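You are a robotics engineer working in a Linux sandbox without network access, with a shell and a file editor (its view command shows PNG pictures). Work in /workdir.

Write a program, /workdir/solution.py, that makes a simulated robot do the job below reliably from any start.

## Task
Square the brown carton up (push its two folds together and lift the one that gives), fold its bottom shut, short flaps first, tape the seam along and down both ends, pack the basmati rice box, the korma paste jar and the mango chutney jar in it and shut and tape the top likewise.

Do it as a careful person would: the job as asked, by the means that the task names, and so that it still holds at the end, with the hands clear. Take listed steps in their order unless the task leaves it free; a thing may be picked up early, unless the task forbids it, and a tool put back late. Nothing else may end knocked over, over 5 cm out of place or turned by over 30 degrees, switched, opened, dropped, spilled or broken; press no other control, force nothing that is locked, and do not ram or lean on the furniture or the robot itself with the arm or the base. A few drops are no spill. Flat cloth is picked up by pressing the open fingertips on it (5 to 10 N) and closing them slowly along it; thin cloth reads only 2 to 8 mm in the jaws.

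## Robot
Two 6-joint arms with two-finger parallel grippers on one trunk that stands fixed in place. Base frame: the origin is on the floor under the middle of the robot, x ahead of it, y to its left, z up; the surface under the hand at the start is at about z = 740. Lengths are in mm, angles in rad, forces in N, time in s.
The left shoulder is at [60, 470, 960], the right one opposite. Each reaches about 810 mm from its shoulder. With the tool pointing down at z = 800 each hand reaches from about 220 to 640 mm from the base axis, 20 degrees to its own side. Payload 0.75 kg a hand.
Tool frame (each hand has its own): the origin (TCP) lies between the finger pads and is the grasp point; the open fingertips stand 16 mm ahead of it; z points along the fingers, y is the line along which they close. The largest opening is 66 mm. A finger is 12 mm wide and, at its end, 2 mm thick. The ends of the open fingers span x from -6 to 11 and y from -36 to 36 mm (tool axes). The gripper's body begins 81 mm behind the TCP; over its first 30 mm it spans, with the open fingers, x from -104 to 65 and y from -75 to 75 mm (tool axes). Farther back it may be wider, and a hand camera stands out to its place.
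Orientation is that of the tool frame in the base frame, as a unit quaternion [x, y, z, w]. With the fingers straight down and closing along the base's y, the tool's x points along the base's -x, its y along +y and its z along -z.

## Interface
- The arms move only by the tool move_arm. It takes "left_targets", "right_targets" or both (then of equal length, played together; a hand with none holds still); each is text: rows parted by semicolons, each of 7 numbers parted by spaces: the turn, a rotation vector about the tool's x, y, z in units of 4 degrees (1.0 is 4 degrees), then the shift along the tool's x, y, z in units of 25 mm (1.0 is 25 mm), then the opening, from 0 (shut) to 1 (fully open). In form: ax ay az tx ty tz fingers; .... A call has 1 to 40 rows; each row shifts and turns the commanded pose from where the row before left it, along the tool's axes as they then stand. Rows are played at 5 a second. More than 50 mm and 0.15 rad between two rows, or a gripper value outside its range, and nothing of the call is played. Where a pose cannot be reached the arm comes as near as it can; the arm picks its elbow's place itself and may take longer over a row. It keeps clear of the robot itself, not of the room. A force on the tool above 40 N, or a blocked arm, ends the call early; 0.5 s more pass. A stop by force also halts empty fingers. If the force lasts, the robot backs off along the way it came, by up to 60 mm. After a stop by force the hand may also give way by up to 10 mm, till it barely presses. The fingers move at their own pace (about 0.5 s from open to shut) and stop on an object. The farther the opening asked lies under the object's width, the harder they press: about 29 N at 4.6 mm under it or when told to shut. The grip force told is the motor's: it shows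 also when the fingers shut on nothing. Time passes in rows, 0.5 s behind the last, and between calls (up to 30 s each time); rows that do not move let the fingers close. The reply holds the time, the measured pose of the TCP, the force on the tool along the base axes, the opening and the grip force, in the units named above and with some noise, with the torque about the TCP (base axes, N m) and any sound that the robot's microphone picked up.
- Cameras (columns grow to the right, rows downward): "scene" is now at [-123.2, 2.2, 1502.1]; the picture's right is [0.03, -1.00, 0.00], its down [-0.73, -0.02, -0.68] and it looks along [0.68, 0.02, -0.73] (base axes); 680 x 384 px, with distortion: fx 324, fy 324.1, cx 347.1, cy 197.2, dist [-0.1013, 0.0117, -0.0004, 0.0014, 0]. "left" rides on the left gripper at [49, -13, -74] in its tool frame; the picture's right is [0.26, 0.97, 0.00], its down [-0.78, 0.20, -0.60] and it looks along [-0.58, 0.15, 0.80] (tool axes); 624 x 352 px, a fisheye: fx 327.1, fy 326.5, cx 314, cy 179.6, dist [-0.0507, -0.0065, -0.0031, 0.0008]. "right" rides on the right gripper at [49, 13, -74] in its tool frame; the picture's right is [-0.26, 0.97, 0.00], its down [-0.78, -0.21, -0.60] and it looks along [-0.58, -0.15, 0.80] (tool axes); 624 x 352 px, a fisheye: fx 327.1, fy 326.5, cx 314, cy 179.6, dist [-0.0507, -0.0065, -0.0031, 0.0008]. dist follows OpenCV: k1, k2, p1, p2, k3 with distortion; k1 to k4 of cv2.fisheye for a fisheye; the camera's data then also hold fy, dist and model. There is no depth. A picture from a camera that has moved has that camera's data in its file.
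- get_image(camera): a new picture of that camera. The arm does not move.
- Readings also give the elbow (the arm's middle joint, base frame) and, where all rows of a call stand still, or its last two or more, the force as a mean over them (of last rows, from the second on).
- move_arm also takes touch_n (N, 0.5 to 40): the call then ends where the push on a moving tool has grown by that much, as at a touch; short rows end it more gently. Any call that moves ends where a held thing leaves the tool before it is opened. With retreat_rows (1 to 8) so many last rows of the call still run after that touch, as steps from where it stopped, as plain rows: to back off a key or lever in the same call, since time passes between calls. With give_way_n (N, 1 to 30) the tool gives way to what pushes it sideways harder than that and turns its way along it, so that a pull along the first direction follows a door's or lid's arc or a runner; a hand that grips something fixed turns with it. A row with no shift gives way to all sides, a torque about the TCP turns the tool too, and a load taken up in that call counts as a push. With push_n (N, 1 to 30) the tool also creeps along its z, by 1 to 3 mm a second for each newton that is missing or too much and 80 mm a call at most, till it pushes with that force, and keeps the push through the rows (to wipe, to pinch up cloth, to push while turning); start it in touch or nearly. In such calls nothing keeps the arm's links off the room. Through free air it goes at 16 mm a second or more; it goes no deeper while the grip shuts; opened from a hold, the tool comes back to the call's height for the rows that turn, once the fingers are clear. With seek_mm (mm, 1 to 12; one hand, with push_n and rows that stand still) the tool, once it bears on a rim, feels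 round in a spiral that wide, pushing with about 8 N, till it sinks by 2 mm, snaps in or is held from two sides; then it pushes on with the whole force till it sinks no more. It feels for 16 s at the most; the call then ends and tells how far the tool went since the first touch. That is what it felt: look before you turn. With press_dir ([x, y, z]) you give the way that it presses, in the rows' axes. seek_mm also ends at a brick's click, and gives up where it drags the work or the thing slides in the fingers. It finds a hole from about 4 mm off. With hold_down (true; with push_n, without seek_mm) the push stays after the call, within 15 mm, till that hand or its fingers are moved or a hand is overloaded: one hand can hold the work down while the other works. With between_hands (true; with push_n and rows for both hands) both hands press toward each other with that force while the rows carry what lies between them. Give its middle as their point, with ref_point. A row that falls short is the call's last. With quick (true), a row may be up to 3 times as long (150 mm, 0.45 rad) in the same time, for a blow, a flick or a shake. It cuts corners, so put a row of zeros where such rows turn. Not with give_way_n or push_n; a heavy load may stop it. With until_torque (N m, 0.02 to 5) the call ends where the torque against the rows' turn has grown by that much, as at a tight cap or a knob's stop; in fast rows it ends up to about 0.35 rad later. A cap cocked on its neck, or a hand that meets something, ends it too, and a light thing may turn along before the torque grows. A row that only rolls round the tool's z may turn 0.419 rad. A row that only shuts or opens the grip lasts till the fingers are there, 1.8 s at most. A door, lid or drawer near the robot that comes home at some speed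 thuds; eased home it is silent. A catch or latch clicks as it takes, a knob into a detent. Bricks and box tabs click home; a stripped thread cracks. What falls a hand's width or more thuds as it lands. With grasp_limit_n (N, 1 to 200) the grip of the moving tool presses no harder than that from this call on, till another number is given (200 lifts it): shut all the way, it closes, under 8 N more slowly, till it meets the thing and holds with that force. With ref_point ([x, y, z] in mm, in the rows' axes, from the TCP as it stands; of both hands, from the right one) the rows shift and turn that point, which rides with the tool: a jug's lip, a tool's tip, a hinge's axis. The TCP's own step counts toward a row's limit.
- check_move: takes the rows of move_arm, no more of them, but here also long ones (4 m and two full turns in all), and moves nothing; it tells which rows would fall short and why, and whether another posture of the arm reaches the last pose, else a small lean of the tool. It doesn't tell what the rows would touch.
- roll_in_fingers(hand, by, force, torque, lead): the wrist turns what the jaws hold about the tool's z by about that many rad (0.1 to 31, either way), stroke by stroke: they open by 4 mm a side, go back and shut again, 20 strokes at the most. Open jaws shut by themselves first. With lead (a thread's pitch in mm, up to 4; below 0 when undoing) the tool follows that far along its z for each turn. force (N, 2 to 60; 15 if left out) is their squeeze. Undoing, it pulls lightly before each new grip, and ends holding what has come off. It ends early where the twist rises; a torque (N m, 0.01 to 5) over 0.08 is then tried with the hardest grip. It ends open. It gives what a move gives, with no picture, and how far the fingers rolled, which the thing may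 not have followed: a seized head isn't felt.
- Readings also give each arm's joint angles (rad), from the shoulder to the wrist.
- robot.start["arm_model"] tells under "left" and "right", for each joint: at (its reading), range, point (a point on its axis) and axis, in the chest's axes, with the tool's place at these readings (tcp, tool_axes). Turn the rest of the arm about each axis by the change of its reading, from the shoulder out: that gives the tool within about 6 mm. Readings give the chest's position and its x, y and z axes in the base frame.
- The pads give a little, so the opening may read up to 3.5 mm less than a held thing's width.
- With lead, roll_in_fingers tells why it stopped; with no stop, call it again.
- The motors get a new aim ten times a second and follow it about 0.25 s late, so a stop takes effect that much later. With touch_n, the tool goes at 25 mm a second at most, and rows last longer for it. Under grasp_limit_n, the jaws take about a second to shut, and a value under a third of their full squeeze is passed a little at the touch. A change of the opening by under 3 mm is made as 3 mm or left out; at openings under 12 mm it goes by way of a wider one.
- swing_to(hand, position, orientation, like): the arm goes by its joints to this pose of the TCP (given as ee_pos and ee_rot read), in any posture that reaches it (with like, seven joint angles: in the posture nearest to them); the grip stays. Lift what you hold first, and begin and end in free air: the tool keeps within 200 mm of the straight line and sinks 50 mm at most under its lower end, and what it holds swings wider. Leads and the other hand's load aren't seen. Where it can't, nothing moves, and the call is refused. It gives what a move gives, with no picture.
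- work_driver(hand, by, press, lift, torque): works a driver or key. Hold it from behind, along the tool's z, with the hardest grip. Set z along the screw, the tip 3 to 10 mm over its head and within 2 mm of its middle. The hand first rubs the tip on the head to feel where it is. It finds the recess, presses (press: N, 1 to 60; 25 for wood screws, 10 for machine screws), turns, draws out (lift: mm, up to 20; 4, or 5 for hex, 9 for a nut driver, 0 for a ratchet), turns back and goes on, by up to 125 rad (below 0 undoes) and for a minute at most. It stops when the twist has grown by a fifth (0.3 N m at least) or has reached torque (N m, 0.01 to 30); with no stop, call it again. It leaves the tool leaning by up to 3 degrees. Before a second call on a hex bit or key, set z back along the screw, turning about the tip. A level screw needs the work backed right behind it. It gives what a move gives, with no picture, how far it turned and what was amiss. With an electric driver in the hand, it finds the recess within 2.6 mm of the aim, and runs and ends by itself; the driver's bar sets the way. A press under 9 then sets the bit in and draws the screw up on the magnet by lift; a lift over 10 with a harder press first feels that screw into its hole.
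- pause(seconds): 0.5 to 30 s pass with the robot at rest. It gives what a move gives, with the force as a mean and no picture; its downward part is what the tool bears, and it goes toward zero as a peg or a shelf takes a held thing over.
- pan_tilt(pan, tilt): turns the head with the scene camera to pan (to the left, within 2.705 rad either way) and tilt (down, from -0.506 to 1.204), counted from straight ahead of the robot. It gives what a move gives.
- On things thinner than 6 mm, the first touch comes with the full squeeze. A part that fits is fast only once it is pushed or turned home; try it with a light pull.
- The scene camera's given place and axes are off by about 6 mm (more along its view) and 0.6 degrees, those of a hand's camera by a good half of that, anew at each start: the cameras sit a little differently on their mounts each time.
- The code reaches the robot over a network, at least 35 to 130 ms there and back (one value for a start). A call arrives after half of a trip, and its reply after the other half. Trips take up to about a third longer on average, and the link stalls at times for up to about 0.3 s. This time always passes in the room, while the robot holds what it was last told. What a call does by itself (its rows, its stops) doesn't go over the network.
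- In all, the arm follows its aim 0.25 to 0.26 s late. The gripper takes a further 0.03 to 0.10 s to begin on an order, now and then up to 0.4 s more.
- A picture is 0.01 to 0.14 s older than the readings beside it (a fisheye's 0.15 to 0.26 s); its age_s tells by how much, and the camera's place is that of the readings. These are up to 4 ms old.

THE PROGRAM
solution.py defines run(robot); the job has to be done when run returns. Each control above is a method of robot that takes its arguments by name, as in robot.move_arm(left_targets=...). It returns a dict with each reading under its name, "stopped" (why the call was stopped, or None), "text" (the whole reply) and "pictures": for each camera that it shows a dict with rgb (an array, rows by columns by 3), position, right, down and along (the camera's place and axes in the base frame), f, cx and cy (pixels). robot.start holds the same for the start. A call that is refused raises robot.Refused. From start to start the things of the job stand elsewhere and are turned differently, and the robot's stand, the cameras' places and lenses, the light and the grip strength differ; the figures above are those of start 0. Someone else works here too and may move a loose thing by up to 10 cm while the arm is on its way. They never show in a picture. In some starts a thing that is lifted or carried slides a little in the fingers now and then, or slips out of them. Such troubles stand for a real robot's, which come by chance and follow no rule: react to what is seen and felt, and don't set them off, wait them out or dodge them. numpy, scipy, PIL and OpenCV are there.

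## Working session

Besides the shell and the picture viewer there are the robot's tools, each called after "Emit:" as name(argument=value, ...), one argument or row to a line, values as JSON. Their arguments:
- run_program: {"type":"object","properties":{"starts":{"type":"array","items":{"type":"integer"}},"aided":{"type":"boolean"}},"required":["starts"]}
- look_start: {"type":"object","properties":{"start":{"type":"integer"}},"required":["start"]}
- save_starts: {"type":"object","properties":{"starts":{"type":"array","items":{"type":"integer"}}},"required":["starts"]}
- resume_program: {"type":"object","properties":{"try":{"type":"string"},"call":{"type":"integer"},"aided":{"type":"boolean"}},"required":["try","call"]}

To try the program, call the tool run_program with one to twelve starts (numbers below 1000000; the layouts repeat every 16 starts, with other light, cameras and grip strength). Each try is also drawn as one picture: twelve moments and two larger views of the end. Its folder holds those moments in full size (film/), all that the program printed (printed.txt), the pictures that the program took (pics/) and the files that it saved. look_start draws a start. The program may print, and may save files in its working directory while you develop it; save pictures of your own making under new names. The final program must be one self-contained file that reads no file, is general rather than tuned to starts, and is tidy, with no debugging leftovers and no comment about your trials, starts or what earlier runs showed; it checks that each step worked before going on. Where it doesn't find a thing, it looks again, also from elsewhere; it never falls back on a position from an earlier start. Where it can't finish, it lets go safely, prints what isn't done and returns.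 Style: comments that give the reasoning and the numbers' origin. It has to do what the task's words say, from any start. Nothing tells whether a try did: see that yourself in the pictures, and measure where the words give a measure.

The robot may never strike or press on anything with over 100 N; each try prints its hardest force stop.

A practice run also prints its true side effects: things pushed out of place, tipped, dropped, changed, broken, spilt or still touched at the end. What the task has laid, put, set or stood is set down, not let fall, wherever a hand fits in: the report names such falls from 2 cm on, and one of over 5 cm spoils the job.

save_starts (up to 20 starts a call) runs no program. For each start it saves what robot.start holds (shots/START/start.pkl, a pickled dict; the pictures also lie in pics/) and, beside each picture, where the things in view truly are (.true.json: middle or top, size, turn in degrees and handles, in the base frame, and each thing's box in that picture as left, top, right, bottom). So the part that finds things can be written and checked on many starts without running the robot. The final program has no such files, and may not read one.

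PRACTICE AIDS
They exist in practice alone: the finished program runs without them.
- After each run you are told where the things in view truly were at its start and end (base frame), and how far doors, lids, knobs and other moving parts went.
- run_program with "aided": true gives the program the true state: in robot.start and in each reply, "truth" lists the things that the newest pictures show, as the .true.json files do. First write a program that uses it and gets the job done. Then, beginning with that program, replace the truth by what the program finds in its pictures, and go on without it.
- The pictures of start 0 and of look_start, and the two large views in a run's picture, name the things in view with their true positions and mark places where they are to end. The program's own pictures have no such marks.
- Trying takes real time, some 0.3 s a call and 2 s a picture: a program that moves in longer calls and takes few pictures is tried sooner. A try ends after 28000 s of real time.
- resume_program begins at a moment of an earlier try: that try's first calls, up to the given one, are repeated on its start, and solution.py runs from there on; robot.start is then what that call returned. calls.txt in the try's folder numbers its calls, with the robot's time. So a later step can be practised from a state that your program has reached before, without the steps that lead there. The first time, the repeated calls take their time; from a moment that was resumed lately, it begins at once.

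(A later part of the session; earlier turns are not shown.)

Emit:
run_program(
  starts=[40,41,42,43,44,45,46,47,50,53,54,55],
  aided=true,
)

```text
start 40: the program ran to its end; ended at 1099 s after 524 calls; force stops 0; side effects: none; picture: runs/130_start40/film.png
truly, at the start (base frame, mm): basmati rice box middle [599.0, 126.0, 773.0], turned 9.0 degrees; brown carton inside top [396.0, -111.0, 818.0], turned -117.0 degrees; korma paste jar middle [477.0, 81.0, 773.0], turned 10.0 degrees; mango chutney jar middle [314.0, 87.0, 773.0], turned -32.0 degrees; brown carton back wall middle [367.0, -264.0, 751.0], turned to 178.0 degrees (shut 90.0, open 0.0); brown carton back bottom flap middle [288.0, -224.0, 751.0], turned to 0.0 degrees (shut 90.0, open 0.0); lid middle [314.0, 87.0, 802.0], turned -32.0 degrees; brown carton front bottom flap middle [357.0, -90.0, 742.0], turned to 0.0 degrees (shut 90.0, open 0.0); brown carton left wall middle [452.0, -100.0, 748.0], turned to 2.0 degrees (shut 90.0, open 0.0); brown carton left bottom flap middle [376.0, -61.0, 748.0], turned to 0.0 degrees (shut 90.0, open 0.0); brown carton back top flap middle [446.0, -305.0, 751.0], turned to 0.0 degrees (shut 90.0, open 0.0); brown carton front top flap middle [515.0, -172.0, 742.0], turned to 0.0 degrees (shut 90.0, open 0.0); brown carton left top flap middle [527.0, -139.0, 748.0], turned to 0.0 degrees (shut 90.0, open 0.0); lid middle [477.0, 81.0, 802.0], turned 10.0 degrees; gold star middle [445.0, 295.0, 777.0], turned -90.0 degrees; carton leaflet middle [727.0, -228.0, 873.0], turned -89.0 degrees
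truly, at the end (base frame, mm): brown carton middle [382.0, 9.0, 792.0], turned -32.0 degrees; wooden bead middle [380.0, 480.0, 752.0], turned 90.0 degrees; wooden bead middle [380.0, 418.0, 752.0], turned 90.0 degrees; wooden bead middle [380.0, 356.0, 752.0], turned 90.0 degrees; red tape gun middle [436.0, -493.0, 769.0], turned 16.0 degrees; wooden bead middle [442.0, 449.0, 752.0], turned 90.0 degrees; wooden bead middle [442.0, 387.0, 752.0], turned 90.0 degrees; gold star middle [445.0, 295.0, 777.0], turned -90.0 degrees; red candle middle [532.0, 458.0, 773.0], turned 90.0 degrees; white candle middle [532.0, 413.0, 773.0], turned 90.0 degrees; white candle middle [532.0, 368.0, 773.0], turned 90.0 degrees; red candle middle [532.0, 323.0, 773.0], turned 90.0 degrees; red candle middle [577.0, 458.0, 773.0], turned 90.0 degrees; red tree stand middle [485.0, 660.0, 855.0], turned -90.0 degrees; red candle middle [577.0, 413.0, 773.0], turned 90.0 degrees; candle holder middle [555.0, 390.0, 748.0], turned -90.0 degrees
truly, parts that move: brown carton back wall turns from 90 (shut) to 0 (open) degrees: 178 at the start, 45 to 178 on the way, 91.2 at the end; brown carton back bottom flap turns from 90 (shut) to 0 (open) degrees: 0 at the start, -2.6 to 90.3 on the way, 90 at the end; brown carton front bottom flap turns from 90 (shut) to 0 (open) degrees: 0 at the start, -2.7 to 90.3 on the way, 90 at the end; brown carton left wall turns from 90 (shut) to 0 (open) degrees: 2 at the start, 2 to 135 on the way, 88.8 at the end; brown carton left bottom flap turns from 90 (shut) to 0 (open) degrees: 0 at the start, -0.2 to 149.8 on the way, 89.7 at the end; brown carton back top flap turns from 90 (shut) to 0 (open) degrees: 0 at the start, -82.5 to 90.3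 on the way, 90.2 at the end; brown carton front top flap turns from 90 (shut) to 0 (open) degrees: 0 at the start, -75 to 90.3 on the way, 90.3 at the end; brown carton left top flap turns from 90 (shut) to 0 (open) degrees: 0 at the start, -74 to 108.1 on the way, 90 at the end

start 41: the program ran to its end; ended at 1071 s after 492 calls; force stops 0; side effects: none; picture: runs/130_start41/film.png
truly, at the start (base frame, mm): brown carton middle [466.0, -96.0, 742.0], turned -109.0 degrees; basmati rice box middle [588.0, 188.0, 773.0], turned -128.0 degrees; brown carton inside top [424.0, -82.0, 818.0], turned -109.0 degrees; korma paste jar middle [471.0, 200.0, 773.0], turned 116.0 degrees; mango chutney jar middle [387.0, 139.0, 773.0], turned -82.0 degrees; lid middle [387.0, 139.0, 802.0], turned -82.0 degrees; lid middle [471.0, 200.0, 802.0], turned 116.0 degrees; brown carton front bottom flap middle [382.0, -67.0, 742.0], turned to 0.0 degrees (shut 90.0, open 0.0); brown carton left bottom flap middle [398.0, -35.0, 748.0], turned to 0.0 degrees (shut 90.0, open 0.0); brown carton back bottom flap middle [333.0, -209.0, 751.0], turned to 0.0 degrees (shut 90.0, open 0.0); gold star middle [445.0, 395.0, 777.0], turned -90.0 degrees; brown carton left wall middle [478.0, -63.0, 748.0], turned to 2.0 degrees (shut 90.0, open 0.0); brown carton back wall middle [417.0, -238.0, 751.0], turned to 178.0 degrees (shut 90.0, open 0.0); wooden bead middle [380.0, 456.0, 752.0], turned 90.0 degrees; red candle middle [532.0, 423.0, 773.0], turned 90.0 degrees; wooden bead middle [442.0, 487.0, 752.0], turned 90.0 degrees
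truly, at the end (base frame, mm): brown carton middle [376.0, 17.0, 792.0], turned -30.0 degrees; wooden bead middle [380.0, 456.0, 752.0], turned 90.0 degrees; wooden bead middle [380.0, 518.0, 752.0], turned 90.0 degrees; gold star middle [445.0, 395.0, 777.0], turned -90.0 degrees; wooden bead middle [380.0, 580.0, 752.0], turned 90.0 degrees; red tape gun middle [451.0, -450.0, 769.0], turned 15.0 degrees; wooden bead middle [442.0, 487.0, 752.0], turned 90.0 degrees; wooden bead middle [442.0, 549.0, 752.0], turned 90.0 degrees; white candle middle [532.0, 468.0, 773.0], turned 90.0 degrees; white candle middle [532.0, 513.0, 773.0], turned 90.0 degrees; red candle middle [532.0, 423.0, 773.0], turned 90.0 degrees; red candle middle [532.0, 558.0, 773.0], turned 90.0 degrees; white candle middle [577.0, 468.0, 773.0], turned 90.0 degrees; red candle middle [577.0, 513.0, 773.0], turned 90.0 degrees; white candle middle [577.0, 423.0, 773.0], turned 90.0 degrees; candle holder middle [555.0, 490.0, 748.0], turned -90.0 degrees
truly, parts that move: brown carton front bottom flap turns from 90 (shut) to 0 (open) degrees: 0 at the start, -2.9 to 90.5 on the way, 90 at the end; brown carton left bottom flap turns from 90 (shut) to 0 (open) degrees: 0 at the start, 0 to 149.5 on the way, 89.7 at the end; brown carton back bottom flap turns from 90 (shut) to 0 (open) degrees: 0 at the start, -3 to 90.5 on the way, 90 at the end; brown carton left wall turns from 90 (shut) to 0 (open) degrees: 2 at the start, 2 to 135 on the way, 89.2 at the end; brown carton back wall turns from 90 (shut) to 0 (open) degrees: 178 at the start, 45 to 178 on the way, 90.8 at the end; brown carton left top flap turns from 90 (shut) to 0 (open) degrees: 0 at the start, -71.3 to 111.1 on the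 way, 90 at the end; brown carton front top flap turns from 90 (shut) to 0 (open) degrees: 0 at the start, -78.3 to 90.3 on the way, 90.3 at the end; brown carton back top flap turns from 90 (shut) to 0 (open) degrees: 0 at the start, -84.2 to 90.3 on the way, 90.2 at the end

start 42: the program ran to its end; ended at 970 s after 424 calls; force stops 0; side effects: none; picture: runs/130_start42/film.png
truly, at the start (base frame, mm): brown carton middle [445.0, -55.0, 742.0], turned -90.0 degrees; basmati rice box middle [572.0, 280.0, 773.0], turned 40.0 degrees; brown carton inside top [400.0, -55.0, 818.0], turned -90.0 degrees; korma paste jar middle [610.0, 165.0, 773.0], turned 123.0 degrees; mango chutney jar middle [447.0, 241.0, 773.0], turned -113.0 degrees; lid middle [447.0, 241.0, 802.0], turned -113.0 degrees; gold star middle [445.0, 395.0, 777.0], turned -90.0 degrees; wooden bead middle [380.0, 456.0, 752.0], turned 90.0 degrees; lid middle [610.0, 165.0, 802.0], turned 123.0 degrees; brown carton front bottom flap middle [356.0, -55.0, 742.0], turned to 0.0 degrees (shut 90.0, open 0.0); brown carton left bottom flap middle [360.0, -20.0, 748.0], turned to 0.0 degrees (shut 90.0, open 0.0); red candle middle [532.0, 423.0, 773.0], turned 90.0 degrees; brown carton back bottom flap middle [356.0, -205.0, 751.0], turned to 0.0 degrees (shut 90.0, open 0.0); wooden bead middle [442.0, 487.0, 752.0], turned 90.0 degrees; wooden bead middle [380.0, 518.0, 752.0], turned 90.0 degrees; white candle middle [532.0, 468.0, 773.0], turned 90.0 degrees
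truly, at the end (base frame, mm): brown carton middle [375.0, 14.0, 792.0], turned -30.0 degrees; wooden bead middle [380.0, 456.0, 752.0], turned 90.0 degrees; wooden bead middle [380.0, 518.0, 752.0], turned 90.0 degrees; gold star middle [445.0, 395.0, 777.0], turned -90.0 degrees; wooden bead middle [380.0, 580.0, 752.0], turned 90.0 degrees; wooden bead middle [442.0, 487.0, 752.0], turned 90.0 degrees; red tape gun middle [461.0, -467.0, 769.0], turned 10.0 degrees; wooden bead middle [442.0, 549.0, 752.0], turned 90.0 degrees; white candle middle [532.0, 468.0, 773.0], turned 90.0 degrees; white candle middle [532.0, 513.0, 773.0], turned 90.0 degrees; red candle middle [532.0, 423.0, 773.0], turned 90.0 degrees; red candle middle [532.0, 558.0, 773.0], turned 90.0 degrees; white candle middle [577.0, 468.0, 773.0], turned 90.0 degrees; red candle middle [577.0, 513.0, 773.0], turned 90.0 degrees; white candle middle [577.0, 423.0, 773.0], turned 90.0 degrees; candle holder middle [555.0, 490.0, 748.0], turned -90.0 degrees
truly, parts that move: brown carton front bottom flap turns from 90 (shut) to 0 (open) degrees: 0 at the start, -3.2 to 90.5 on the way, 90 at the end; brown carton left bottom flap turns from 90 (shut) to 0 (open) degrees: 0 at the start, 0 to 149.7 on the way, 89.7 at the end; brown carton back bottom flap turns from 90 (shut) to 0 (open) degrees: 0 at the start, -3 to 90.5 on the way, 90 at the end; brown carton left wall turns from 90 (shut) to 0 (open) degrees: 2 at the start, 2 to 135 on the way, 89.5 at the end; brown carton left top flap turns from 90 (shut) to 0 (open) degrees: 0 at the start, -78.1 to 105.5 on the way, 90 at the end; brown carton front top flap turns from 90 (shut) to 0 (open) degrees: 0 at the start, -76.4 to 90.3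 on the way, 90.3 at the end; brown carton back wall turns from 90 (shut) to 0 (open) degrees: 178 at the start, 45 to 178 on the way, 90.5 at the end; brown carton back top flap turns from 90 (shut) to 0 (open) degrees: 0 at the start, -81.4 to 90.5 on the way, 90.2 at the end

start 43: the program ran to its end; ended at 324 s after 206 calls; force stops 0; side effects: none; picture: runs/130_start43/film.png
truly, at the start (base frame, mm): brown carton middle [362.0, -162.0, 742.0], turned -69.0 degrees; basmati rice box middle [507.0, 96.0, 773.0], turned 36.0 degrees; brown carton inside top [320.0, -178.0, 818.0], turned -69.0 degrees; korma paste jar middle [386.0, 29.0, 773.0], turned -58.0 degrees; mango chutney jar middle [531.0, 242.0, 773.0], turned -148.0 degrees; lid middle [386.0, 29.0, 802.0], turned -58.0 degrees; lid middle [531.0, 242.0, 802.0], turned -148.0 degrees; gold star middle [445.0, 295.0, 777.0], turned -90.0 degrees; brown carton left bottom flap middle [270.0, -159.0, 748.0], turned to 0.0 degrees (shut 90.0, open 0.0); brown carton left wall middle [349.0, -129.0, 748.0], turned to 2.0 degrees (shut 90.0, open 0.0); brown carton front bottom flap middle [279.0, -194.0, 742.0], turned to 0.0 degrees (shut 90.0, open 0.0); wooden bead middle [380.0, 356.0, 752.0], turned 90.0 degrees; brown carton left top flap middle [429.0, -99.0, 748.0], turned to 0.0 degrees (shut 90.0, open 0.0); red candle middle [532.0, 323.0, 773.0], turned 90.0 degrees; wooden bead middle [442.0, 387.0, 752.0], turned 90.0 degrees; brown carton front top flap middle [445.0, -130.0, 742.0], turned to 0.0 degrees (shut 90.0, open 0.0)
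truly, at the end (base frame, mm): brown carton middle [362.0, -162.0, 742.0], turned -69.0 degrees; basmati rice box middle [352.0, 107.0, 773.0], turned -45.0 degrees; brown carton inside top [320.0, -178.0, 818.0], turned -69.0 degrees; korma paste jar middle [496.0, 187.0, 773.0], turned -39.0 degrees; mango chutney jar middle [531.0, 242.0, 773.0], turned -149.0 degrees; wooden bead middle [380.0, 480.0, 752.0], turned 90.0 degrees; wooden bead middle [380.0, 418.0, 752.0], turned 90.0 degrees; brown carton back bottom flap middle [332.0, -334.0, 751.0], turned to 0.0 degrees (shut 90.0, open 0.0); wooden bead middle [380.0, 356.0, 752.0], turned 90.0 degrees; wooden bead middle [442.0, 449.0, 752.0], turned 90.0 degrees; wooden bead middle [442.0, 387.0, 752.0], turned 90.0 degrees; red tape gun middle [486.0, -541.0, 769.0], turned -6.0 degrees; brown carton back wall middle [415.0, -302.0, 751.0], turned to 178.0 degrees (shut 90.0, open 0.0); gold star middle [445.0, 295.0, 777.0], turned -90.0 degrees; red candle middle [532.0, 458.0, 773.0], turned 90.0 degrees; white candle middle [532.0, 413.0, 773.0], turned 90.0 degrees
truly, parts that move: brown carton left bottom flap turns from 90 (shut) to 0 (open) degrees: 0 at the start, 0 to 0 on the way, 0 at the end; brown carton left wall turns from 90 (shut) to 0 (open) degrees: 2 at the start, 2 to 2 on the way, 2 at the end; brown carton front bottom flap turns from 90 (shut) to 0 (open) degrees: 0 at the start, 0 to 0 on the way, 0 at the end; brown carton left top flap turns from 90 (shut) to 0 (open) degrees: 0 at the start, 0 to 0 on the way, 0 at the end; brown carton front top flap turns from 90 (shut) to 0 (open) degrees: 0 at the start, 0 to 0 on the way, 0 at the end; brown carton back bottom flap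 turns from 90 (shut) to 0 (open) degrees: 0 at the start, 0 to 0 on the way, 0 at the end; brown carton back wall turns from 90 (shut) to 0 (open) degrees: 178 at the start, 178 to 178 on the way, 178 at the end; brown carton back top flap turns from 90 (shut) to 0 (open) degrees: 0 at the start, 0 to 0 on the way, 0 at the end

start 44: the program ran to its end; ended at 195 s after 139 calls; force stops 0; side effects: none; picture: runs/130_start44/film.png
truly, at the start (base frame, mm): brown carton middle [445.0, -205.0, 742.0], turned -90.0 degrees; basmati rice box middle [308.0, 101.0, 773.0], turned 82.0 degrees; brown carton inside top [400.0, -205.0, 818.0], turned -90.0 degrees; korma paste jar middle [505.0, 160.0, 773.0], turned 33.0 degrees; mango chutney jar middle [455.0, 0.0, 773.0], turned -84.0 degrees; brown carton left bottom flap middle [360.0, -170.0, 748.0], turned to 0.0 degrees (shut 90.0, open 0.0); brown carton front bottom flap middle [356.0, -205.0, 742.0], turned to 0.0 degrees (shut 90.0, open 0.0); brown carton left wall middle [445.0, -170.0, 748.0], turned to 2.0 degrees (shut 90.0, open 0.0); brown carton back bottom flap middle [356.0, -355.0, 751.0], turned to 0.0 degrees (shut 90.0, open 0.0); lid middle [455.0, 0.0, 802.0], turned -84.0 degrees; brown carton back wall middle [445.0, -355.0, 751.0], turned to 178.0 degrees (shut 90.0, open 0.0); brown carton left top flap middle [530.0, -170.0, 748.0], turned to 0.0 degrees (shut 90.0, open 0.0); brown carton front top flap middle [534.0, -205.0, 742.0], turned to 0.0 degrees (shut 90.0, open 0.0); lid middle [505.0, 160.0, 802.0], turned 33.0 degrees; brown carton back top flap middle [534.0, -355.0, 751.0], turned to 0.0 degrees (shut 90.0, open 0.0); gold star middle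 [445.0, 245.0, 777.0], turned -90.0 degrees
truly, at the end (base frame, mm): brown carton middle [445.0, -205.0, 742.0], turned -90.0 degrees; basmati rice box middle [299.0, 242.0, 773.0], turned 90.0 degrees; brown carton inside top [400.0, -205.0, 818.0], turned -90.0 degrees; korma paste jar middle [505.0, 160.0, 773.0], turned 33.0 degrees; mango chutney jar middle [292.0, 379.0, 773.0], turned 4.0 degrees; lid middle [505.0, 160.0, 802.0], turned 33.0 degrees; brown carton back bottom flap middle [356.0, -355.0, 751.0], turned to 0.0 degrees (shut 90.0, open 0.0); gold star middle [445.0, 245.0, 777.0], turned -90.0 degrees; brown carton back wall middle [445.0, -355.0, 751.0], turned to 178.0 degrees (shut 90.0, open 0.0); red tape gun middle [454.0, -621.0, 769.0], turned 10.0 degrees; brown carton left bottom flap middle [360.0, -170.0, 748.0], turned to 0.0 degrees (shut 90.0, open 0.0); brown carton left wall middle [445.0, -170.0, 748.0], turned to 2.0 degrees (shut 90.0, open 0.0); wooden bead middle [380.0, 306.0, 752.0], turned 90.0 degrees; red candle middle [532.0, 273.0, 773.0], turned 90.0 degrees; brown carton back top flap middle [534.0, -355.0, 751.0], turned to 0.0 degrees (shut 90.0, open 0.0); brown carton front bottom flap middle [356.0, -205.0, 742.0], turned to 0.0 degrees (shut 90.0, open 0.0)
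truly, parts that move: brown carton left bottom flap turns from 90 (shut) to 0 (open) degrees: 0 at the start, 0 to 0 on the way, 0 at the end; brown carton front bottom flap turns from 90 (shut) to 0 (open) degrees: 0 at the start, 0 to 0 on the way, 0 at the end; brown carton left wall turns from 90 (shut) to 0 (open) degrees: 2 at the start, 2 to 2 on the way, 2 at the end; brown carton back bottom flap turns from 90 (shut) to 0 (open) degrees: 0 at the start, 0 to 0 on the way, 0 at the end; brown carton back wall turns from 90 (shut) to 0 (open) degrees: 178 at the start, 178 to 178 on the way, 178 at the end; brown carton left top flap turns from 90 (shut) to 0 (open) degrees: 0 at the start, 0 to 0 on the way, 0 at the end; brown carton front top flap turns from 90 (shut) to 0 (open) degrees: 0 at the start, 0 to 0 on the way, 0 at the end; brown carton back top flap turns from 90 (shut) to 0 (open) degrees: 0 at the start, 0 to 0 on the way, 0 at the end

start 45: the program ran to its end; ended at 1073 s after 495 calls; force stops 0; side effects: none; picture: runs/130_start45/film.png
truly, at the start (base frame, mm): brown carton middle [445.0, -55.0, 742.0], turned -90.0 degrees; basmati rice box middle [524.0, 259.0, 773.0], turned -13.0 degrees; brown carton inside top [400.0, -55.0, 818.0], turned -90.0 degrees; korma paste jar middle [334.0, 209.0, 773.0], turned 10.0 degrees; mango chutney jar middle [411.0, 149.0, 773.0], turned 102.0 degrees; brown carton left bottom flap middle [360.0, -20.0, 748.0], turned to 0.0 degrees (shut 90.0, open 0.0); brown carton front bottom flap middle [356.0, -55.0, 742.0], turned to 0.0 degrees (shut 90.0, open 0.0); brown carton left wall middle [445.0, -20.0, 748.0], turned to 2.0 degrees (shut 90.0, open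 0.0); brown carton back bottom flap middle [356.0, -205.0, 751.0], turned to 0.0 degrees (shut 90.0, open 0.0); lid middle [334.0, 209.0, 802.0], turned 10.0 degrees; brown carton back wall middle [445.0, -205.0, 751.0], turned to 178.0 degrees (shut 90.0, open 0.0); lid middle [411.0, 149.0, 802.0], turned 102.0 degrees; brown carton left top flap middle [530.0, -20.0, 748.0], turned to 0.0 degrees (shut 90.0, open 0.0); brown carton front top flap middle [534.0, -55.0, 742.0], turned to 0.0 degrees (shut 90.0, open 0.0); brown carton back top flap middle [534.0, -205.0, 751.0], turned to 0.0 degrees (shut 90.0, open 0.0); gold star middle [445.0, 395.0, 777.0], turned -90.0 degrees
truly, at the end (base frame, mm): brown carton middle [371.0, 10.0, 792.0], turned -29.0 degrees; wooden bead middle [380.0, 456.0, 752.0], turned 90.0 degrees; wooden bead middle [380.0, 518.0, 752.0], turned 90.0 degrees; gold star middle [445.0, 395.0, 777.0], turned -90.0 degrees; wooden bead middle [380.0, 580.0, 752.0], turned 90.0 degrees; wooden bead middle [442.0, 487.0, 752.0], turned 90.0 degrees; red tape gun middle [452.0, -466.0, 769.0], turned 10.0 degrees; wooden bead middle [442.0, 549.0, 752.0], turned 90.0 degrees; white candle middle [532.0, 468.0, 773.0], turned 90.0 degrees; white candle middle [532.0, 513.0, 773.0], turned 90.0 degrees; red candle middle [532.0, 423.0, 773.0], turned 90.0 degrees; red candle middle [532.0, 558.0, 773.0], turned 90.0 degrees; white candle middle [577.0, 468.0, 773.0], turned 90.0 degrees; red candle middle [577.0, 513.0, 773.0], turned 90.0 degrees; white candle middle [577.0, 423.0, 773.0], turned 90.0 degrees; candle holder middle [555.0, 490.0, 748.0], turned -90.0 degrees
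truly, parts that move: brown carton left bottom flap turns from 90 (shut) to 0 (open) degrees: 0 at the start, 0 to 149.8 on the way, 89.7 at the end; brown carton front bottom flap turns from 90 (shut) to 0 (open) degrees: 0 at the start, -4.8 to 90.5 on the way, 90 at the end; brown carton left wall turns from 90 (shut) to 0 (open) degrees: 2 at the start, 2 to 135 on the way, 87.5 at the end; brown carton back bottom flap turns from 90 (shut) to 0 (open) degrees: 0 at the start, -3.2 to 90.5 on the way, 90 at the end; brown carton back wall turns from 90 (shut) to 0 (open) degrees: 178 at the start, 45 to 178 on the way, 92.5 at the end; brown carton left top flap turns from 90 (shut) to 0 (open) degrees: 0 at the start, -73 to 108.8 on the way, 90 at the end; brown carton front top flap turns from 90 (shut) to 0 (open) degrees: 0 at the start, -77.9 to 90.3 on the way, 90.3 at the end; brown carton back top flap turns from 90 (shut) to 0 (open) degrees: 0 at the start, -81.3 to 90.4 on the way, 90.2 at the end

start 46: the program ran to its end; ended at 1003 s after 472 calls; force stops 0; side effects: none; picture: runs/130_start46/film.png
truly, at the start (base frame, mm): brown carton middle [445.0, -105.0, 742.0], turned -90.0 degrees; basmati rice box middle [484.0, 146.0, 773.0], turned 132.0 degrees; brown carton inside top [400.0, -105.0, 818.0], turned -90.0 degrees; korma paste jar middle [313.0, 103.0, 773.0], turned 172.0 degrees; mango chutney jar middle [619.0, 138.0, 773.0], turned -79.0 degrees; lid middle [313.0, 103.0, 802.0], turned 172.0 degrees; gold star middle [445.0, 345.0, 777.0], turned -90.0 degrees; brown carton left bottom flap middle [360.0, -70.0, 748.0], turned to 0.0 degrees (shut 90.0, open 0.0); brown carton front bottom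 flap middle [356.0, -105.0, 742.0], turned to 0.0 degrees (shut 90.0, open 0.0); brown carton left wall middle [445.0, -70.0, 748.0], turned to 2.0 degrees (shut 90.0, open 0.0); brown carton back bottom flap middle [356.0, -255.0, 751.0], turned to 0.0 degrees (shut 90.0, open 0.0); lid middle [619.0, 138.0, 802.0], turned -79.0 degrees; wooden bead middle [380.0, 406.0, 752.0], turned 90.0 degrees; red candle middle [532.0, 373.0, 773.0], turned 90.0 degrees; brown carton back wall middle [445.0, -255.0, 751.0], turned to 178.0 degrees (shut 90.0, open 0.0); brown carton left top flap middle [530.0, -70.0, 748.0], turned to 0.0 degrees (shut 90.0, open 0.0)
truly, at the end (base frame, mm): brown carton middle [368.0, 23.0, 792.0], turned -30.0 degrees; wooden bead middle [380.0, 468.0, 752.0], turned 90.0 degrees; wooden bead middle [380.0, 530.0, 752.0], turned 90.0 degrees; wooden bead middle [380.0, 406.0, 752.0], turned 90.0 degrees; red tape gun middle [436.0, -513.0, 769.0], turned 9.0 degrees; wooden bead middle [442.0, 499.0, 752.0], turned 90.0 degrees; wooden bead middle [442.0, 437.0, 752.0], turned 90.0 degrees; gold star middle [445.0, 345.0, 777.0], turned -90.0 degrees; white candle middle [532.0, 463.0, 773.0], turned 90.0 degrees; red candle middle [532.0, 508.0, 773.0], turned 90.0 degrees; white candle middle [532.0, 418.0, 773.0], turned 90.0 degrees; red candle middle [532.0, 373.0, 773.0], turned 90.0 degrees; red candle middle [577.0, 463.0, 773.0], turned 90.0 degrees; red candle middle [577.0, 508.0, 773.0], turned 90.0 degrees; candle holder middle [555.0, 440.0, 748.0], turned -90.0 degrees; white candle middle [577.0, 418.0, 773.0], turned 90.0 degrees
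truly, parts that move: brown carton left bottom flap turns from 90 (shut) to 0 (open) degrees: 0 at the start, 0 to 150.4 on the way, 89.7 at the end; brown carton front bottom flap turns from 90 (shut) to 0 (open) degrees: 0 at the start, -6.3 to 90.5 on the way, 90 at the end; brown carton left wall turns from 90 (shut) to 0 (open) degrees: 2 at the start, 2 to 135 on the way, 89.4 at the end; brown carton back bottom flap turns from 90 (shut) to 0 (open) degrees: 0 at the start, -3.5 to 90.5 on the way, 90 at the end; brown carton back wall turns from 90 (shut) to 0 (open) degrees: 178 at the start, 45 to 178 on the way, 90.6 at the end; brown carton left top flap turns from 90 (shut) to 0 (open) degrees: 0 at the start, -74.2 to 110.3 on the way, 90 at the end; brown carton front top flap turns from 90 (shut) to 0 (open) degrees: 0 at the start, -75.1 to 90.3 on the way, 90.3 at the end; brown carton back top flap turns from 90 (shut) to 0 (open) degrees: 0 at the start, -83 to 90.4 on the way, 90.2 at the end

start 47: the program ran to its end; ended at 1754 s after 829 calls; force stops 0; side effects: none; picture: runs/130_start47/film.png
truly, at the start (base frame, mm): basmati rice box middle [556.0, 176.0, 773.0], turned -138.0 degrees; brown carton inside top [392.0, -146.0, 818.0], turned -89.0 degrees; korma paste jar middle [387.0, 24.0, 773.0], turned 79.0 degrees; mango chutney jar middle [299.0, 35.0, 773.0], turned 11.0 degrees; brown carton back wall middle [439.0, -295.0, 751.0], turned to 178.0 degrees (shut 90.0, open 0.0); brown carton back bottom flap middle [350.0, -296.0, 751.0], turned to 0.0 degrees (shut 90.0, open 0.0); brown carton back top flap middle [528.0, -294.0, 751.0], turned to 0.0 degrees (shut 90.0, open 0.0); lid middle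 [299.0, 35.0, 802.0], turned 11.0 degrees; brown carton front bottom flap middle [348.0, -146.0, 742.0], turned to 0.0 degrees (shut 90.0, open 0.0); brown carton left wall middle [436.0, -110.0, 748.0], turned to 2.0 degrees (shut 90.0, open 0.0); brown carton left bottom flap middle [352.0, -111.0, 748.0], turned to 0.0 degrees (shut 90.0, open 0.0); brown carton front top flap middle [526.0, -144.0, 742.0], turned to 0.0 degrees (shut 90.0, open 0.0); lid middle [387.0, 24.0, 802.0], turned 79.0 degrees; brown carton left top flap middle [521.0, -109.0, 748.0], turned to 0.0 degrees (shut 90.0, open 0.0); carton leaflet middle [696.0, -217.0, 873.0], turned -86.0 degrees; gold star middle [445.0, 245.0, 777.0], turned -90.0 degrees
truly, at the end (base frame, mm): brown carton middle [372.0, 12.0, 792.0], turned -32.0 degrees; wooden bead middle [380.0, 430.0, 752.0], turned 90.0 degrees; wooden bead middle [380.0, 368.0, 752.0], turned 90.0 degrees; wooden bead middle [442.0, 399.0, 752.0], turned 90.0 degrees; wooden bead middle [380.0, 306.0, 752.0], turned 90.0 degrees; wooden bead middle [442.0, 337.0, 752.0], turned 90.0 degrees; red candle middle [532.0, 408.0, 773.0], turned 90.0 degrees; red tree stand middle [485.0, 610.0, 855.0], turned -90.0 degrees; white candle middle [532.0, 363.0, 773.0], turned 90.0 degrees; gold star middle [445.0, 245.0, 777.0], turned -90.0 degrees; white candle middle [532.0, 318.0, 773.0], turned 90.0 degrees; red candle middle [577.0, 408.0, 773.0], turned 90.0 degrees; red candle middle [577.0, 363.0, 773.0], turned 90.0 degrees; red candle middle [532.0, 273.0, 773.0], turned 90.0 degrees; red tape gun middle [554.0, -596.0, 769.0], turned 9.0 degrees; candle holder middle [555.0, 340.0, 748.0], turned -90.0 degrees
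truly, parts that move: brown carton back wall turns from 90 (shut) to 0 (open) degrees: 178 at the start, 45 to 178 on the way, 92.6 at the end; brown carton back bottom flap turns from 90 (shut) to 0 (open) degrees: 0 at the start, -2.8 to 90.5 on the way, 90 at the end; brown carton back top flap turns from 90 (shut) to 0 (open) degrees: 0 at the start, -81.9 to 90.4 on the way, 90.2 at the end; brown carton front bottom flap turns from 90 (shut) to 0 (open) degrees: 0 at the start, -4.3 to 90.5 on the way, 90 at the end; brown carton left wall turns from 90 (shut) to 0 (open) degrees: 2 at the start, 2 to 135 on the way, 87.4 at the end; brown carton left bottom flap turns from 90 (shut) to 0 (open) degrees: 0 at the start, 0 to 150.3 on the way, 89.7 at the end; brown carton front top flap turns from 90 (shut) to 0 (open) degrees: 0 at the start, -77.8 to 90.3 on the way, 90.3 at the end; brown carton left top flap turns from 90 (shut) to 0 (open) degrees: 0 at the start, -73.9 to 109.1 on the way, 90 at the end

start 50: the program ran to its end; ended at 1194 s after 563 calls; force stops 0; side effects: none; picture: runs/130_start50/film.png
truly, at the start (base frame, mm): brown carton middle [401.0, -248.0, 742.0], turned -102.0 degrees; basmati rice box middle [400.0, 42.0, 773.0], turned 103.0 degrees; brown carton inside top [357.0, -239.0, 818.0], turned -102.0 degrees; korma paste jar middle [312.0, 194.0, 773.0], turned 125.0 degrees; mango chutney jar middle [545.0, 93.0, 773.0], turned -130.0 degrees; lid middle [312.0, 194.0, 802.0], turned 125.0 degrees; brown carton left bottom flap middle [325.0, -196.0, 748.0], turned to 0.0 degrees (shut 90.0, open 0.0); brown carton left wall middle [408.0, -214.0, 748.0], turned to 2.0 degrees (shut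 90.0, open 0.0); brown carton front bottom flap middle [314.0, -229.0, 742.0], turned to 0.0 degrees (shut 90.0, open 0.0); brown carton left top flap middle [491.0, -232.0, 748.0], turned to 0.0 degrees (shut 90.0, open 0.0); brown carton front top flap middle [487.0, -267.0, 742.0], turned to 0.0 degrees (shut 90.0, open 0.0); brown carton back bottom flap middle [282.0, -376.0, 751.0], turned to 0.0 degrees (shut 90.0, open 0.0); brown carton back wall middle [369.0, -395.0, 751.0], turned to 178.0 degrees (shut 90.0, open 0.0); lid middle [545.0, 93.0, 802.0], turned -130.0 degrees; gold star middle [395.0, 245.0, 777.0], turned -90.0 degrees; carton leaflet middle [660.0, -252.0, 873.0], turned -96.0 degrees
truly, at the end (base frame, mm): brown carton middle [323.0, 116.0, 792.0], turned 12.0 degrees; brown carton inside top [339.0, 41.0, 748.0], turned 12.0 degrees; mango chutney jar middle [315.0, 74.0, 778.0], turned 5.0 degrees; wooden bead middle [330.0, 430.0, 752.0], turned 90.0 degrees; wooden bead middle [330.0, 368.0, 752.0], turned 90.0 degrees; wooden bead middle [392.0, 399.0, 752.0], turned 90.0 degrees; red candle middle [482.0, 408.0, 773.0], turned 90.0 degrees; wooden bead middle [392.0, 337.0, 752.0], turned 90.0 degrees; wooden bead middle [330.0, 306.0, 752.0], turned 90.0 degrees; white candle middle [482.0, 363.0, 773.0], turned 90.0 degrees; red tree stand middle [435.0, 610.0, 855.0], turned -90.0 degrees; red tape gun middle [454.0, -614.0, 769.0], turned 9.0 degrees; red candle middle [527.0, 408.0, 773.0], turned 90.0 degrees; white candle middle [482.0, 318.0, 773.0], turned 90.0 degrees; gold star middle [395.0, 245.0, 777.0], turned -90.0 degrees; red candle middle [527.0, 363.0, 773.0], turned 90.0 degrees
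truly, parts that move: brown carton left bottom flap turns from 90 (shut) to 0 (open) degrees: 0 at the start, 0 to 149.2 on the way, 89.7 at the end; brown carton left wall turns from 90 (shut) to 0 (open) degrees: 2 at the start, 2 to 135 on the way, 88.8 at the end; brown carton front bottom flap turns from 90 (shut) to 0 (open) degrees: 0 at the start, -1.9 to 90.5 on the way, 90 at the end; brown carton left top flap turns from 90 (shut) to 0 (open) degrees: 0 at the start, -76.7 to 109.7 on the way, 65.5 at the end; brown carton front top flap turns from 90 (shut) to 0 (open) degrees: 0 at the start, -75.4 to 15.1 on the way, -37.9 at the end; brown carton back bottom flap turns from 90 (shut) to 0 (open) degrees: 0 at the start, -3.1 to 90.5 on the way, 90 at the end; brown carton back wall turns from 90 (shut) to 0 (open) degrees: 178 at the start, 45 to 178 on the way, 91.2 at the end; brown carton back top flap turns from 90 (shut) to 0 (open) degrees: 0 at the start, -82.3 to 4.6 on the way, -4 at the end

start 53: the program ran to its end; ended at 1003 s after 456 calls; force stops 1, the hardest at 40 N; side effects: kit carton right is still touched; picture: runs/130_start53/film.png
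truly, at the start (base frame, mm): basmati rice box middle [664.0, 201.0, 773.0], turned -175.0 degrees; brown carton inside top [435.0, -70.0, 818.0], turned -108.0 degrees; korma paste jar middle [382.0, 108.0, 773.0], turned -79.0 degrees; mango chutney jar middle [548.0, 132.0, 773.0], turned 138.0 degrees; lid middle [382.0, 108.0, 802.0], turned -79.0 degrees; brown carton front bottom flap middle [393.0, -57.0, 742.0], turned to 0.0 degrees (shut 90.0, open 0.0); brown carton left bottom flap middle [407.0, -24.0, 748.0], turned to 0.0 degrees (shut 90.0, open 0.0); brown carton back bottom flap middle [347.0, -200.0, 751.0], turned to 0.0 degrees (shut 90.0, open 0.0); brown carton left wall middle [488.0, -50.0, 748.0], turned to 2.0 degrees (shut 90.0, open 0.0); brown carton back wall middle [432.0, -226.0, 751.0], turned to 178.0 degrees (shut 90.0, open 0.0); lid middle [548.0, 132.0, 802.0], turned 138.0 degrees; brown carton left top flap middle [569.0, -76.0, 748.0], turned to 0.0 degrees (shut 90.0, open 0.0); brown carton front top flap middle [562.0, -110.0, 742.0], turned to 0.0 degrees (shut 90.0, open 0.0); brown carton back top flap middle [517.0, -253.0, 751.0], turned to 0.0 degrees (shut 90.0, open 0.0); gold star middle [495.0, 345.0, 777.0], turned -90.0 degrees; wooden bead middle [430.0, 406.0, 752.0], turned 90.0 degrees
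truly, at the end (base frame, mm): brown carton middle [289.0, 60.0, 792.0], turned 16.0 degrees; mango chutney jar middle [291.0, 24.0, 776.0], turned -104.0 degrees; brown carton right wall middle [419.0, 17.0, 812.0], turned to 87.6 degrees (shut 90.0, open 0.0); brown carton left top flap middle [234.0, -32.0, 832.0], turned to 88.6 degrees (shut 90.0, open 0.0); brown carton right top flap middle [375.0, 5.0, 853.0], turned to 88.7 degrees (shut 90.0, open 0.0); brown carton left wall middle [206.0, -44.0, 779.0], turned to 87.6 degrees (shut 90.0, open 0.0); brown carton right bottom flap middle [390.0, 5.0, 760.0], turned to 89.7 degrees (shut 90.0, open 0.0); brown carton front top flap middle [285.0, 32.0, 869.0], turned to 47.3 degrees (shut 90.0, open 0.0); lid middle [287.0, 24.0, 806.0], turned -104.0 degrees; brown carton back top flap middle [316.0, -59.0, 872.0], turned to 50.0 degrees (shut 90.0, open 0.0); brown carton back wall middle [336.0, -87.0, 799.0], turned to 92.4 degrees (shut 90.0, open 0.0); brown carton back bottom flap middle [333.0, -50.0, 747.0], turned to 90.0 degrees (shut 90.0, open 0.0); brown carton front bottom flap middle [306.0, 23.0, 743.0], turned to 90.0 degrees (shut 90.0, open 0.0); gold star middle [495.0, 345.0, 777.0], turned -90.0 degrees; carton leaflet middle [757.0, -140.0, 873.0], turned -90.0 degrees; red candle middle [582.0, 373.0, 773.0], turned 90.0 degrees
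truly, parts that move: brown carton front bottom flap turns from 90 (shut) to 0 (open) degrees: 0 at the start, -5.7 to 90.5 on the way, 90 at the end; brown carton left bottom flap turns from 90 (shut) to 0 (open) degrees: 0 at the start, 0 to 150.4 on the way, 89.7 at the end; brown carton back bottom flap turns from 90 (shut) to 0 (open) degrees: 0 at the start, -3.1 to 90.5 on the way, 90 at the end; brown carton left wall turns from 90 (shut) to 0 (open) degrees: 2 at the start, 2 to 135 on the way, 87.6 at the end; brown carton back wall turns from 90 (shut) to 0 (open) degrees: 178 at the start, 45 to 178 on the way, 92.4 at the end; brown carton left top flap turns from 90 (shut) to 0 (open) degrees: 0 at the start, -76 to 111.7 on the way, 88.6 at the end; brown carton front top flap turns from 90 (shut) to 0 (open) degrees: 0 at the start, -75.4 to 90.3 on the way, 47.3 at the end; brown carton back top flap turns from 90 (shut) to 0 (open) degrees: 0 at the start, -81.8 to 90.3 on the way, 50 at the end

start 54: the program ran to its end; ended at 1232 s after 564 calls; force stops 2, the hardest at 49 N; side effects: none; picture: runs/130_start54/film.png
truly, at the start (base frame, mm): basmati rice box middle [490.0, -28.0, 773.0], turned -100.0 degrees; brown carton inside top [400.0, -205.0, 818.0], turned -90.0 degrees; korma paste jar middle [604.0, 99.0, 773.0], turned 142.0 degrees; mango chutney jar middle [493.0, 167.0, 773.0], turned 62.0 degrees; brown carton left bottom flap middle [360.0, -170.0, 748.0], turned to 0.0 degrees (shut 90.0, open 0.0); brown carton front bottom flap middle [356.0, -205.0, 742.0], turned to 0.0 degrees (shut 90.0, open 0.0); red tree stand middle [485.0, 610.0, 855.0], turned -90.0 degrees; brown carton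 left wall middle [445.0, -170.0, 748.0], turned to 2.0 degrees (shut 90.0, open 0.0); brown carton back bottom flap middle [356.0, -355.0, 751.0], turned to 0.0 degrees (shut 90.0, open 0.0); brown carton left top flap middle [530.0, -170.0, 748.0], turned to 0.0 degrees (shut 90.0, open 0.0); brown carton back wall middle [445.0, -355.0, 751.0], turned to 178.0 degrees (shut 90.0, open 0.0); brown carton front top flap middle [534.0, -205.0, 742.0], turned to 0.0 degrees (shut 90.0, open 0.0); wooden bead middle [380.0, 430.0, 752.0], turned 90.0 degrees; brown carton back top flap middle [534.0, -355.0, 751.0], turned to 0.0 degrees (shut 90.0, open 0.0); wooden bead middle [442.0, 399.0, 752.0], turned 90.0 degrees; red candle middle [532.0, 408.0, 773.0], turned 90.0 degrees
truly, at the end (base frame, mm): brown carton middle [373.0, 9.0, 792.0], turned -33.0 degrees; wooden bead middle [380.0, 430.0, 752.0], turned 90.0 degrees; wooden bead middle [380.0, 368.0, 752.0], turned 90.0 degrees; wooden bead middle [442.0, 399.0, 752.0], turned 90.0 degrees; wooden bead middle [380.0, 306.0, 752.0], turned 90.0 degrees; wooden bead middle [442.0, 337.0, 752.0], turned 90.0 degrees; red tape gun middle [454.0, -626.0, 769.0], turned 17.0 degrees; red candle middle [532.0, 408.0, 773.0], turned 90.0 degrees; red tree stand middle [485.0, 610.0, 855.0], turned -90.0 degrees; white candle middle [532.0, 363.0, 773.0], turned 90.0 degrees; gold star middle [445.0, 245.0, 777.0], turned -90.0 degrees; white candle middle [532.0, 318.0, 773.0], turned 90.0 degrees; red candle middle [577.0, 408.0, 773.0], turned 90.0 degrees; red candle middle [577.0, 363.0, 773.0], turned 90.0 degrees; red candle middle [532.0, 273.0, 773.0], turned 90.0 degrees; candle holder middle [555.0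, 340.0, 748.0], turned -90.0 degrees
truly, parts that move: brown carton left bottom flap turns from 90 (shut) to 0 (open) degrees: 0 at the start, 0 to 149.7 on the way, 89.7 at the end; brown carton front bottom flap turns from 90 (shut) to 0 (open) degrees: 0 at the start, -4.1 to 90.5 on the way, 90 at the end; brown carton left wall turns from 90 (shut) to 0 (open) degrees: 2 at the start, 2 to 135 on the way, 89.1 at the end; brown carton back bottom flap turns from 90 (shut) to 0 (open) degrees: 0 at the start, -2.8 to 90.5 on the way, 90 at the end; brown carton left top flap turns from 90 (shut) to 0 (open) degrees: 0 at the start, -72 to 112.8 on the way, 90 at the end; brown carton back wall turns from 90 (shut) to 0 (open) degrees: 178 at the start, 45 to 178 on the way, 90.9 at the end; brown carton front top flap turns from 90 (shut) to 0 (open) degrees: 0 at the start, -79.7 to 90.3 on the way, 90.3 at the end; brown carton back top flap turns from 90 (shut) to 0 (open) degrees: 0 at the start, -82.5 to 90.6 on the way, 90.2 at the end

start 55: the program ran to its end; ended at 1017 s after 502 calls; force stops 1, the hardest at 40 N; side effects: none; picture: runs/130_start55/film.png
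truly, at the start (base frame, mm): brown carton middle [395.0, -205.0, 742.0], turned -90.0 degrees; basmati rice box middle [560.0, 41.0, 773.0], turned 42.0 degrees; brown carton inside top [350.0, -205.0, 818.0], turned -90.0 degrees; korma paste jar middle [353.0, 42.0, 773.0], turned 1.0 degrees; mango chutney jar middle [447.0, 156.0, 773.0], turned -149.0 degrees; lid middle [353.0, 42.0, 802.0], turned 1.0 degrees; lid middle [447.0, 156.0, 802.0], turned -149.0 degrees; gold star middle [395.0, 245.0, 777.0], turned -90.0 degrees; brown carton left bottom flap middle [310.0, -170.0, 748.0], turned to 0.0 degrees (shut 90.0, open 0.0); brown carton left wall middle [395.0, -170.0, 748.0], turned to 2.0 degrees (shut 90.0, open 0.0); brown carton front bottom flap middle [306.0, -205.0, 742.0], turned to 0.0 degrees (shut 90.0, open 0.0); brown carton back bottom flap middle [306.0, -355.0, 751.0], turned to 0.0 degrees (shut 90.0, open 0.0); brown carton back wall middle [395.0, -355.0, 751.0], turned to 178.0 degrees (shut 90.0, open 0.0); brown carton left top flap middle [480.0, -170.0, 748.0], turned to 0.0 degrees (shut 90.0, open 0.0); brown carton front top flap middle [484.0, -205.0, 742.0], turned to 0.0 degrees (shut 90.0, open 0.0); red candle middle [482.0, 273.0, 773.0], turned 90.0 degrees
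truly, at the end (base frame, mm): brown carton middle [372.0, 35.0, 792.0], turned -21.0 degrees; brown carton back top flap middle [331.0, -73.0, 843.0], turned to 90.3 degrees (shut 90.0, open 0.0); brown carton front top flap middle [358.0, -1.0, 843.0], turned to 90.3 degrees (shut 90.0, open 0.0); brown carton right top flap middle [413.0, -64.0, 839.0], turned to 90.0 degrees (shut 90.0, open 0.0); brown carton left top flap middle [276.0, -10.0, 839.0], turned to 90.0 degrees (shut 90.0, open 0.0); lid middle [349.0, 7.0, 806.0], turned -32.0 degrees; brown carton back wall middle [317.0, -109.0, 792.0], turned to 90.5 degrees (shut 90.0, open 0.0); brown carton right wall middle [448.0, -77.0, 792.0], turned to 89.5 degrees (shut 90.0, open 0.0); brown carton left wall middle [240.0, 3.0, 792.0], turned to 89.5 degrees (shut 90.0, open 0.0); wooden bead middle [330.0, 430.0, 752.0], turned 90.0 degrees; brown carton right bottom flap middle [413.0, -64.0, 745.0], turned to 89.7 degrees (shut 90.0, open 0.0); wooden bead middle [330.0, 368.0, 752.0], turned 90.0 degrees; wooden bead middle [392.0, 399.0, 752.0], turned 90.0 degrees; red tape gun middle [463.0, -273.0, 789.0], turned 144.0 degrees; wooden bead middle [392.0, 337.0, 752.0], turned 90.0 degrees; red candle middle [482.0, 408.0, 773.0], turned 90.0 degrees
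truly, parts that move: brown carton left bottom flap turns from 90 (shut) to 0 (open) degrees: 0 at the start, 0 to 149.9 on the way, 89.7 at the end; brown carton left wall turns from 90 (shut) to 0 (open) degrees: 2 at the start, 2 to 135 on the way, 89.5 at the end; brown carton front bottom flap turns from 90 (shut) to 0 (open) degrees: 0 at the start, -1.5 to 90.3 on the way, 90 at the end; brown carton back bottom flap turns from 90 (shut) to 0 (open) degrees: 0 at the start, -2.6 to 90.4 on the way, 90 at the end; brown carton back wall turns from 90 (shut) to 0 (open) degrees: 178 at the start, 45 to 178 on the way, 90.5 at the end; brown carton left top flap turns from 90 (shut) to 0 (open) degrees: 0 at the start, -73.2 to 110.4 on the way, 90 at the end; brown carton front top flap turns from 90 (shut) to 0 (open) degrees: 0 at the start, -78 to 90.3 on the way, 90.3 at the end; brown carton back top flap turns from 90 (shut) to 0 (open) degrees: 0 at the start, -80.5 to 90.4 on the way, 90.3 at the end
```

```bash
cd /workdir && ./st 130
```

```text
## 130_start40 1:calibrate 2:room 3:room 4:room 5:fetch 6:fetch 7:fetch 8:fetch 9:fetch 10:open_up 11:stand_up 12:short 13:long 14:tape 15:g 16:ok 17:tip_over 18:set_upright 19:splay 20:pack 21:pack 22:pack 23:top 24:tape 25:g 26:ok done 
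## 130_start41 1:calibrate 2:room 3:room 4:fetch 5:room 6:fetch 7:fetch 8:open_up 9:stand_up 10:short 11:long 12:tape 13:g 14:ok 15:tip_over 16:set_upright 17:splay 18:pack 19:pack 20:pack 21:top 22:tape 23:g 24:ok done 
## 130_start42 1:calibrate 2:room 3:fetch 4:open_up 5:stand_up 6:short 7:long 8:tape 9:g 10:ok 11:tip_over 12:set_upright 13:splay 14:pack 15:pack 16:pack 17:top 18:tape 19:g 20:ok done 
## 130_start43 1:calibrate 2:room 3:room 4:room 5:room 6:room 7:room 8:room 9:room 10:room 
   [4] carton EYE-OFF [-7.8  9.2] -0.5
!! [71] row 6 (left hand): the held thing left the tool :: put:1299 < make_room:1363
!! END [205] GiveUp('too many tries at make room') :: count:1229 < count:2117
## 130_start44 1:calibrate 2:room 3:room 
      mango jar score 0.38 LOW
      mango jar score 0.44 LOW
!! [93] the mango jar is nowhere to be seen :: goods:1049 < next_step:1185
!! [108] the mango jar is nowhere to be seen :: goods:1049 < next_step:1185
!! [123] the mango jar is nowhere to be seen :: goods:1049 < next_step:1185
!! END [138] GiveUp('patience') :: count:2116
## 130_start45 1:calibrate 2:room 3:fetch 4:open_up 5:stand_up 6:short 7:long 8:tape 9:g 10:ok 11:tip_over 12:set_upright 13:splay 14:pack 15:pack 16:pack 17:top 18:tape 19:g 20:tape 21:g 22:ok done 
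## 130_start46 1:calibrate 2:room 3:room 4:room 5:fetch 6:open_up 7:stand_up 8:short 9:long 10:tape 11:g 12:ok 13:tip_over 14:set_upright 15:splay 16:pack 17:pack 18:pack 19:top 20:tape 21:g 22:g 23:ok done 
   [4] carton EYE-OFF [-7.3 14.5] -0.3
    >>[442] heard: thud
!! [442] row 36 (right hand): the held thing left the tool :: play:290 < swing:333 < put_gun_back:1731 < tape:1892
## 130_start47 1:calibrate 2:room 3:room 4:room 5:fetch 6:open_up 7:stand_up 8:short 9:long 10:tape 11:g 12:ok 13:tip_over 14:set_upright 15:splay 16:pack 17:pack 18:pack 19:top 20:tape 21:g 22:tape 23:g 24:tape 25:g 26:tape 27:g 28:tape 29:g 30:tape 31:g 32:ok done 
!! [578] the roller sinks between the flaps :: tape_along_top:1832 < tape:1881
## 130_start50 1:calibrate 2:room 3:room 4:room 5:fetch 6:fetch 7:open_up 8:stand_up 9:short 10:long 11:tape 12:g 13:tape 14:g 15:tape 16:g 17:ok 18:tip_over 19:set_upright 20:splay 21:pack 22:pack 23:pack 24:top 25:top 26:top 27:top 28:top 
   [4] carton EYE-OFF [-2.8 12.9] 0.6
!! [305] the tape does not stick to the right end :: tape_up_right_end:1817 < tape:1880
   [529] carton_by_hands EYE-OFF [-84.1   5.5] -1.3
!! [548] the right hand cannot reach [521.  84. 898.] :: within_reach:195 < fingers_at:209 < on_flap:1114 < on_short_flap:1120 < short:1685 < fold_top
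!! [555] the right hand cannot reach [522.  84. 898.] :: within_reach:195 < fingers_at:209 < on_flap:1114 < on_short_flap:1120 < short:1685 < fold_top
!! END [562] GiveUp('patience') :: count:2116
## 130_start53 1:calibrate 2:room 3:room 4:room 5:fetch 6:fetch 7:fetch 8:open_up 9:stand_up 10:short 11:long 12:tape 13:g 14:ok 15:tip_over 16:set_upright 17:splay 18:pack 19:pack 20:pack 21:top 22:top 23:tape 24:tape 25:tape 
   [115] carton EYE-OFF [  55.4 -181.8] 74.1
   [162] carton_by_hands EYE-OFF [12.5  1.5] 1.8
!! [403] row 30 (left hand):  40 N :: fold_top:1697
!! [435] an arm fell short of its way :: come:379 < take_by_the_ends:1918 < slide_home:1937 < tape:1874
!! [445] an arm fell short of its way :: come:379 < take_by_the_ends:1918 < slide_home:1937 < tape:1874
!! END [455] GiveUp('patience') :: count:2116
## 130_start54 1:calibrate 2:room 3:room 4:fetch 5:open_up 6:stand_up 7:short 8:long 9:tape 10:g 11:tape 12:g 13:ok 14:tip_over 15:set_upright 16:splay 17:pack 18:pack 19:pack 20:top 21:top 22:tape 23:g 24:ok done 
!! [220] row 3 (right hand):  45 N :: tape_down_left_end:1851 < tape:1890
      carton score 11.05 LOW
      carton score 233.75 LOW
!! [451] the carton is nowhere to be seen :: carton:1037 < look:1155
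!! [474] row 30 (left hand):  49 N :: fold_top:1697
## 130_start55 1:calibrate 2:room 3:room 4:room 5:fetch 6:fetch 7:open_up 8:stand_up 9:short 10:long 11:tape 12:g 13:ok 14:tip_over 15:set_upright 16:splay 17:pack 18:pack 19:pack 20:top 21:tape 22:g 23:g 24:g 
!! [453] an arm fell short of its way :: roll:1768 < roll_on_end:1796 < tape_down_left_end:1847 < tape:1890
      tape gun score 0.18 LOW
      tape gun score 0.37 LOW
!! [471] the tape gun is nowhere to be seen :: gun:1062 < tidy_gun:1742
!! [486] the tape gun is nowhere to be seen :: gun:1062 < tidy_gun:1742
!! END [501] GiveUp('patience') :: count:2116
```

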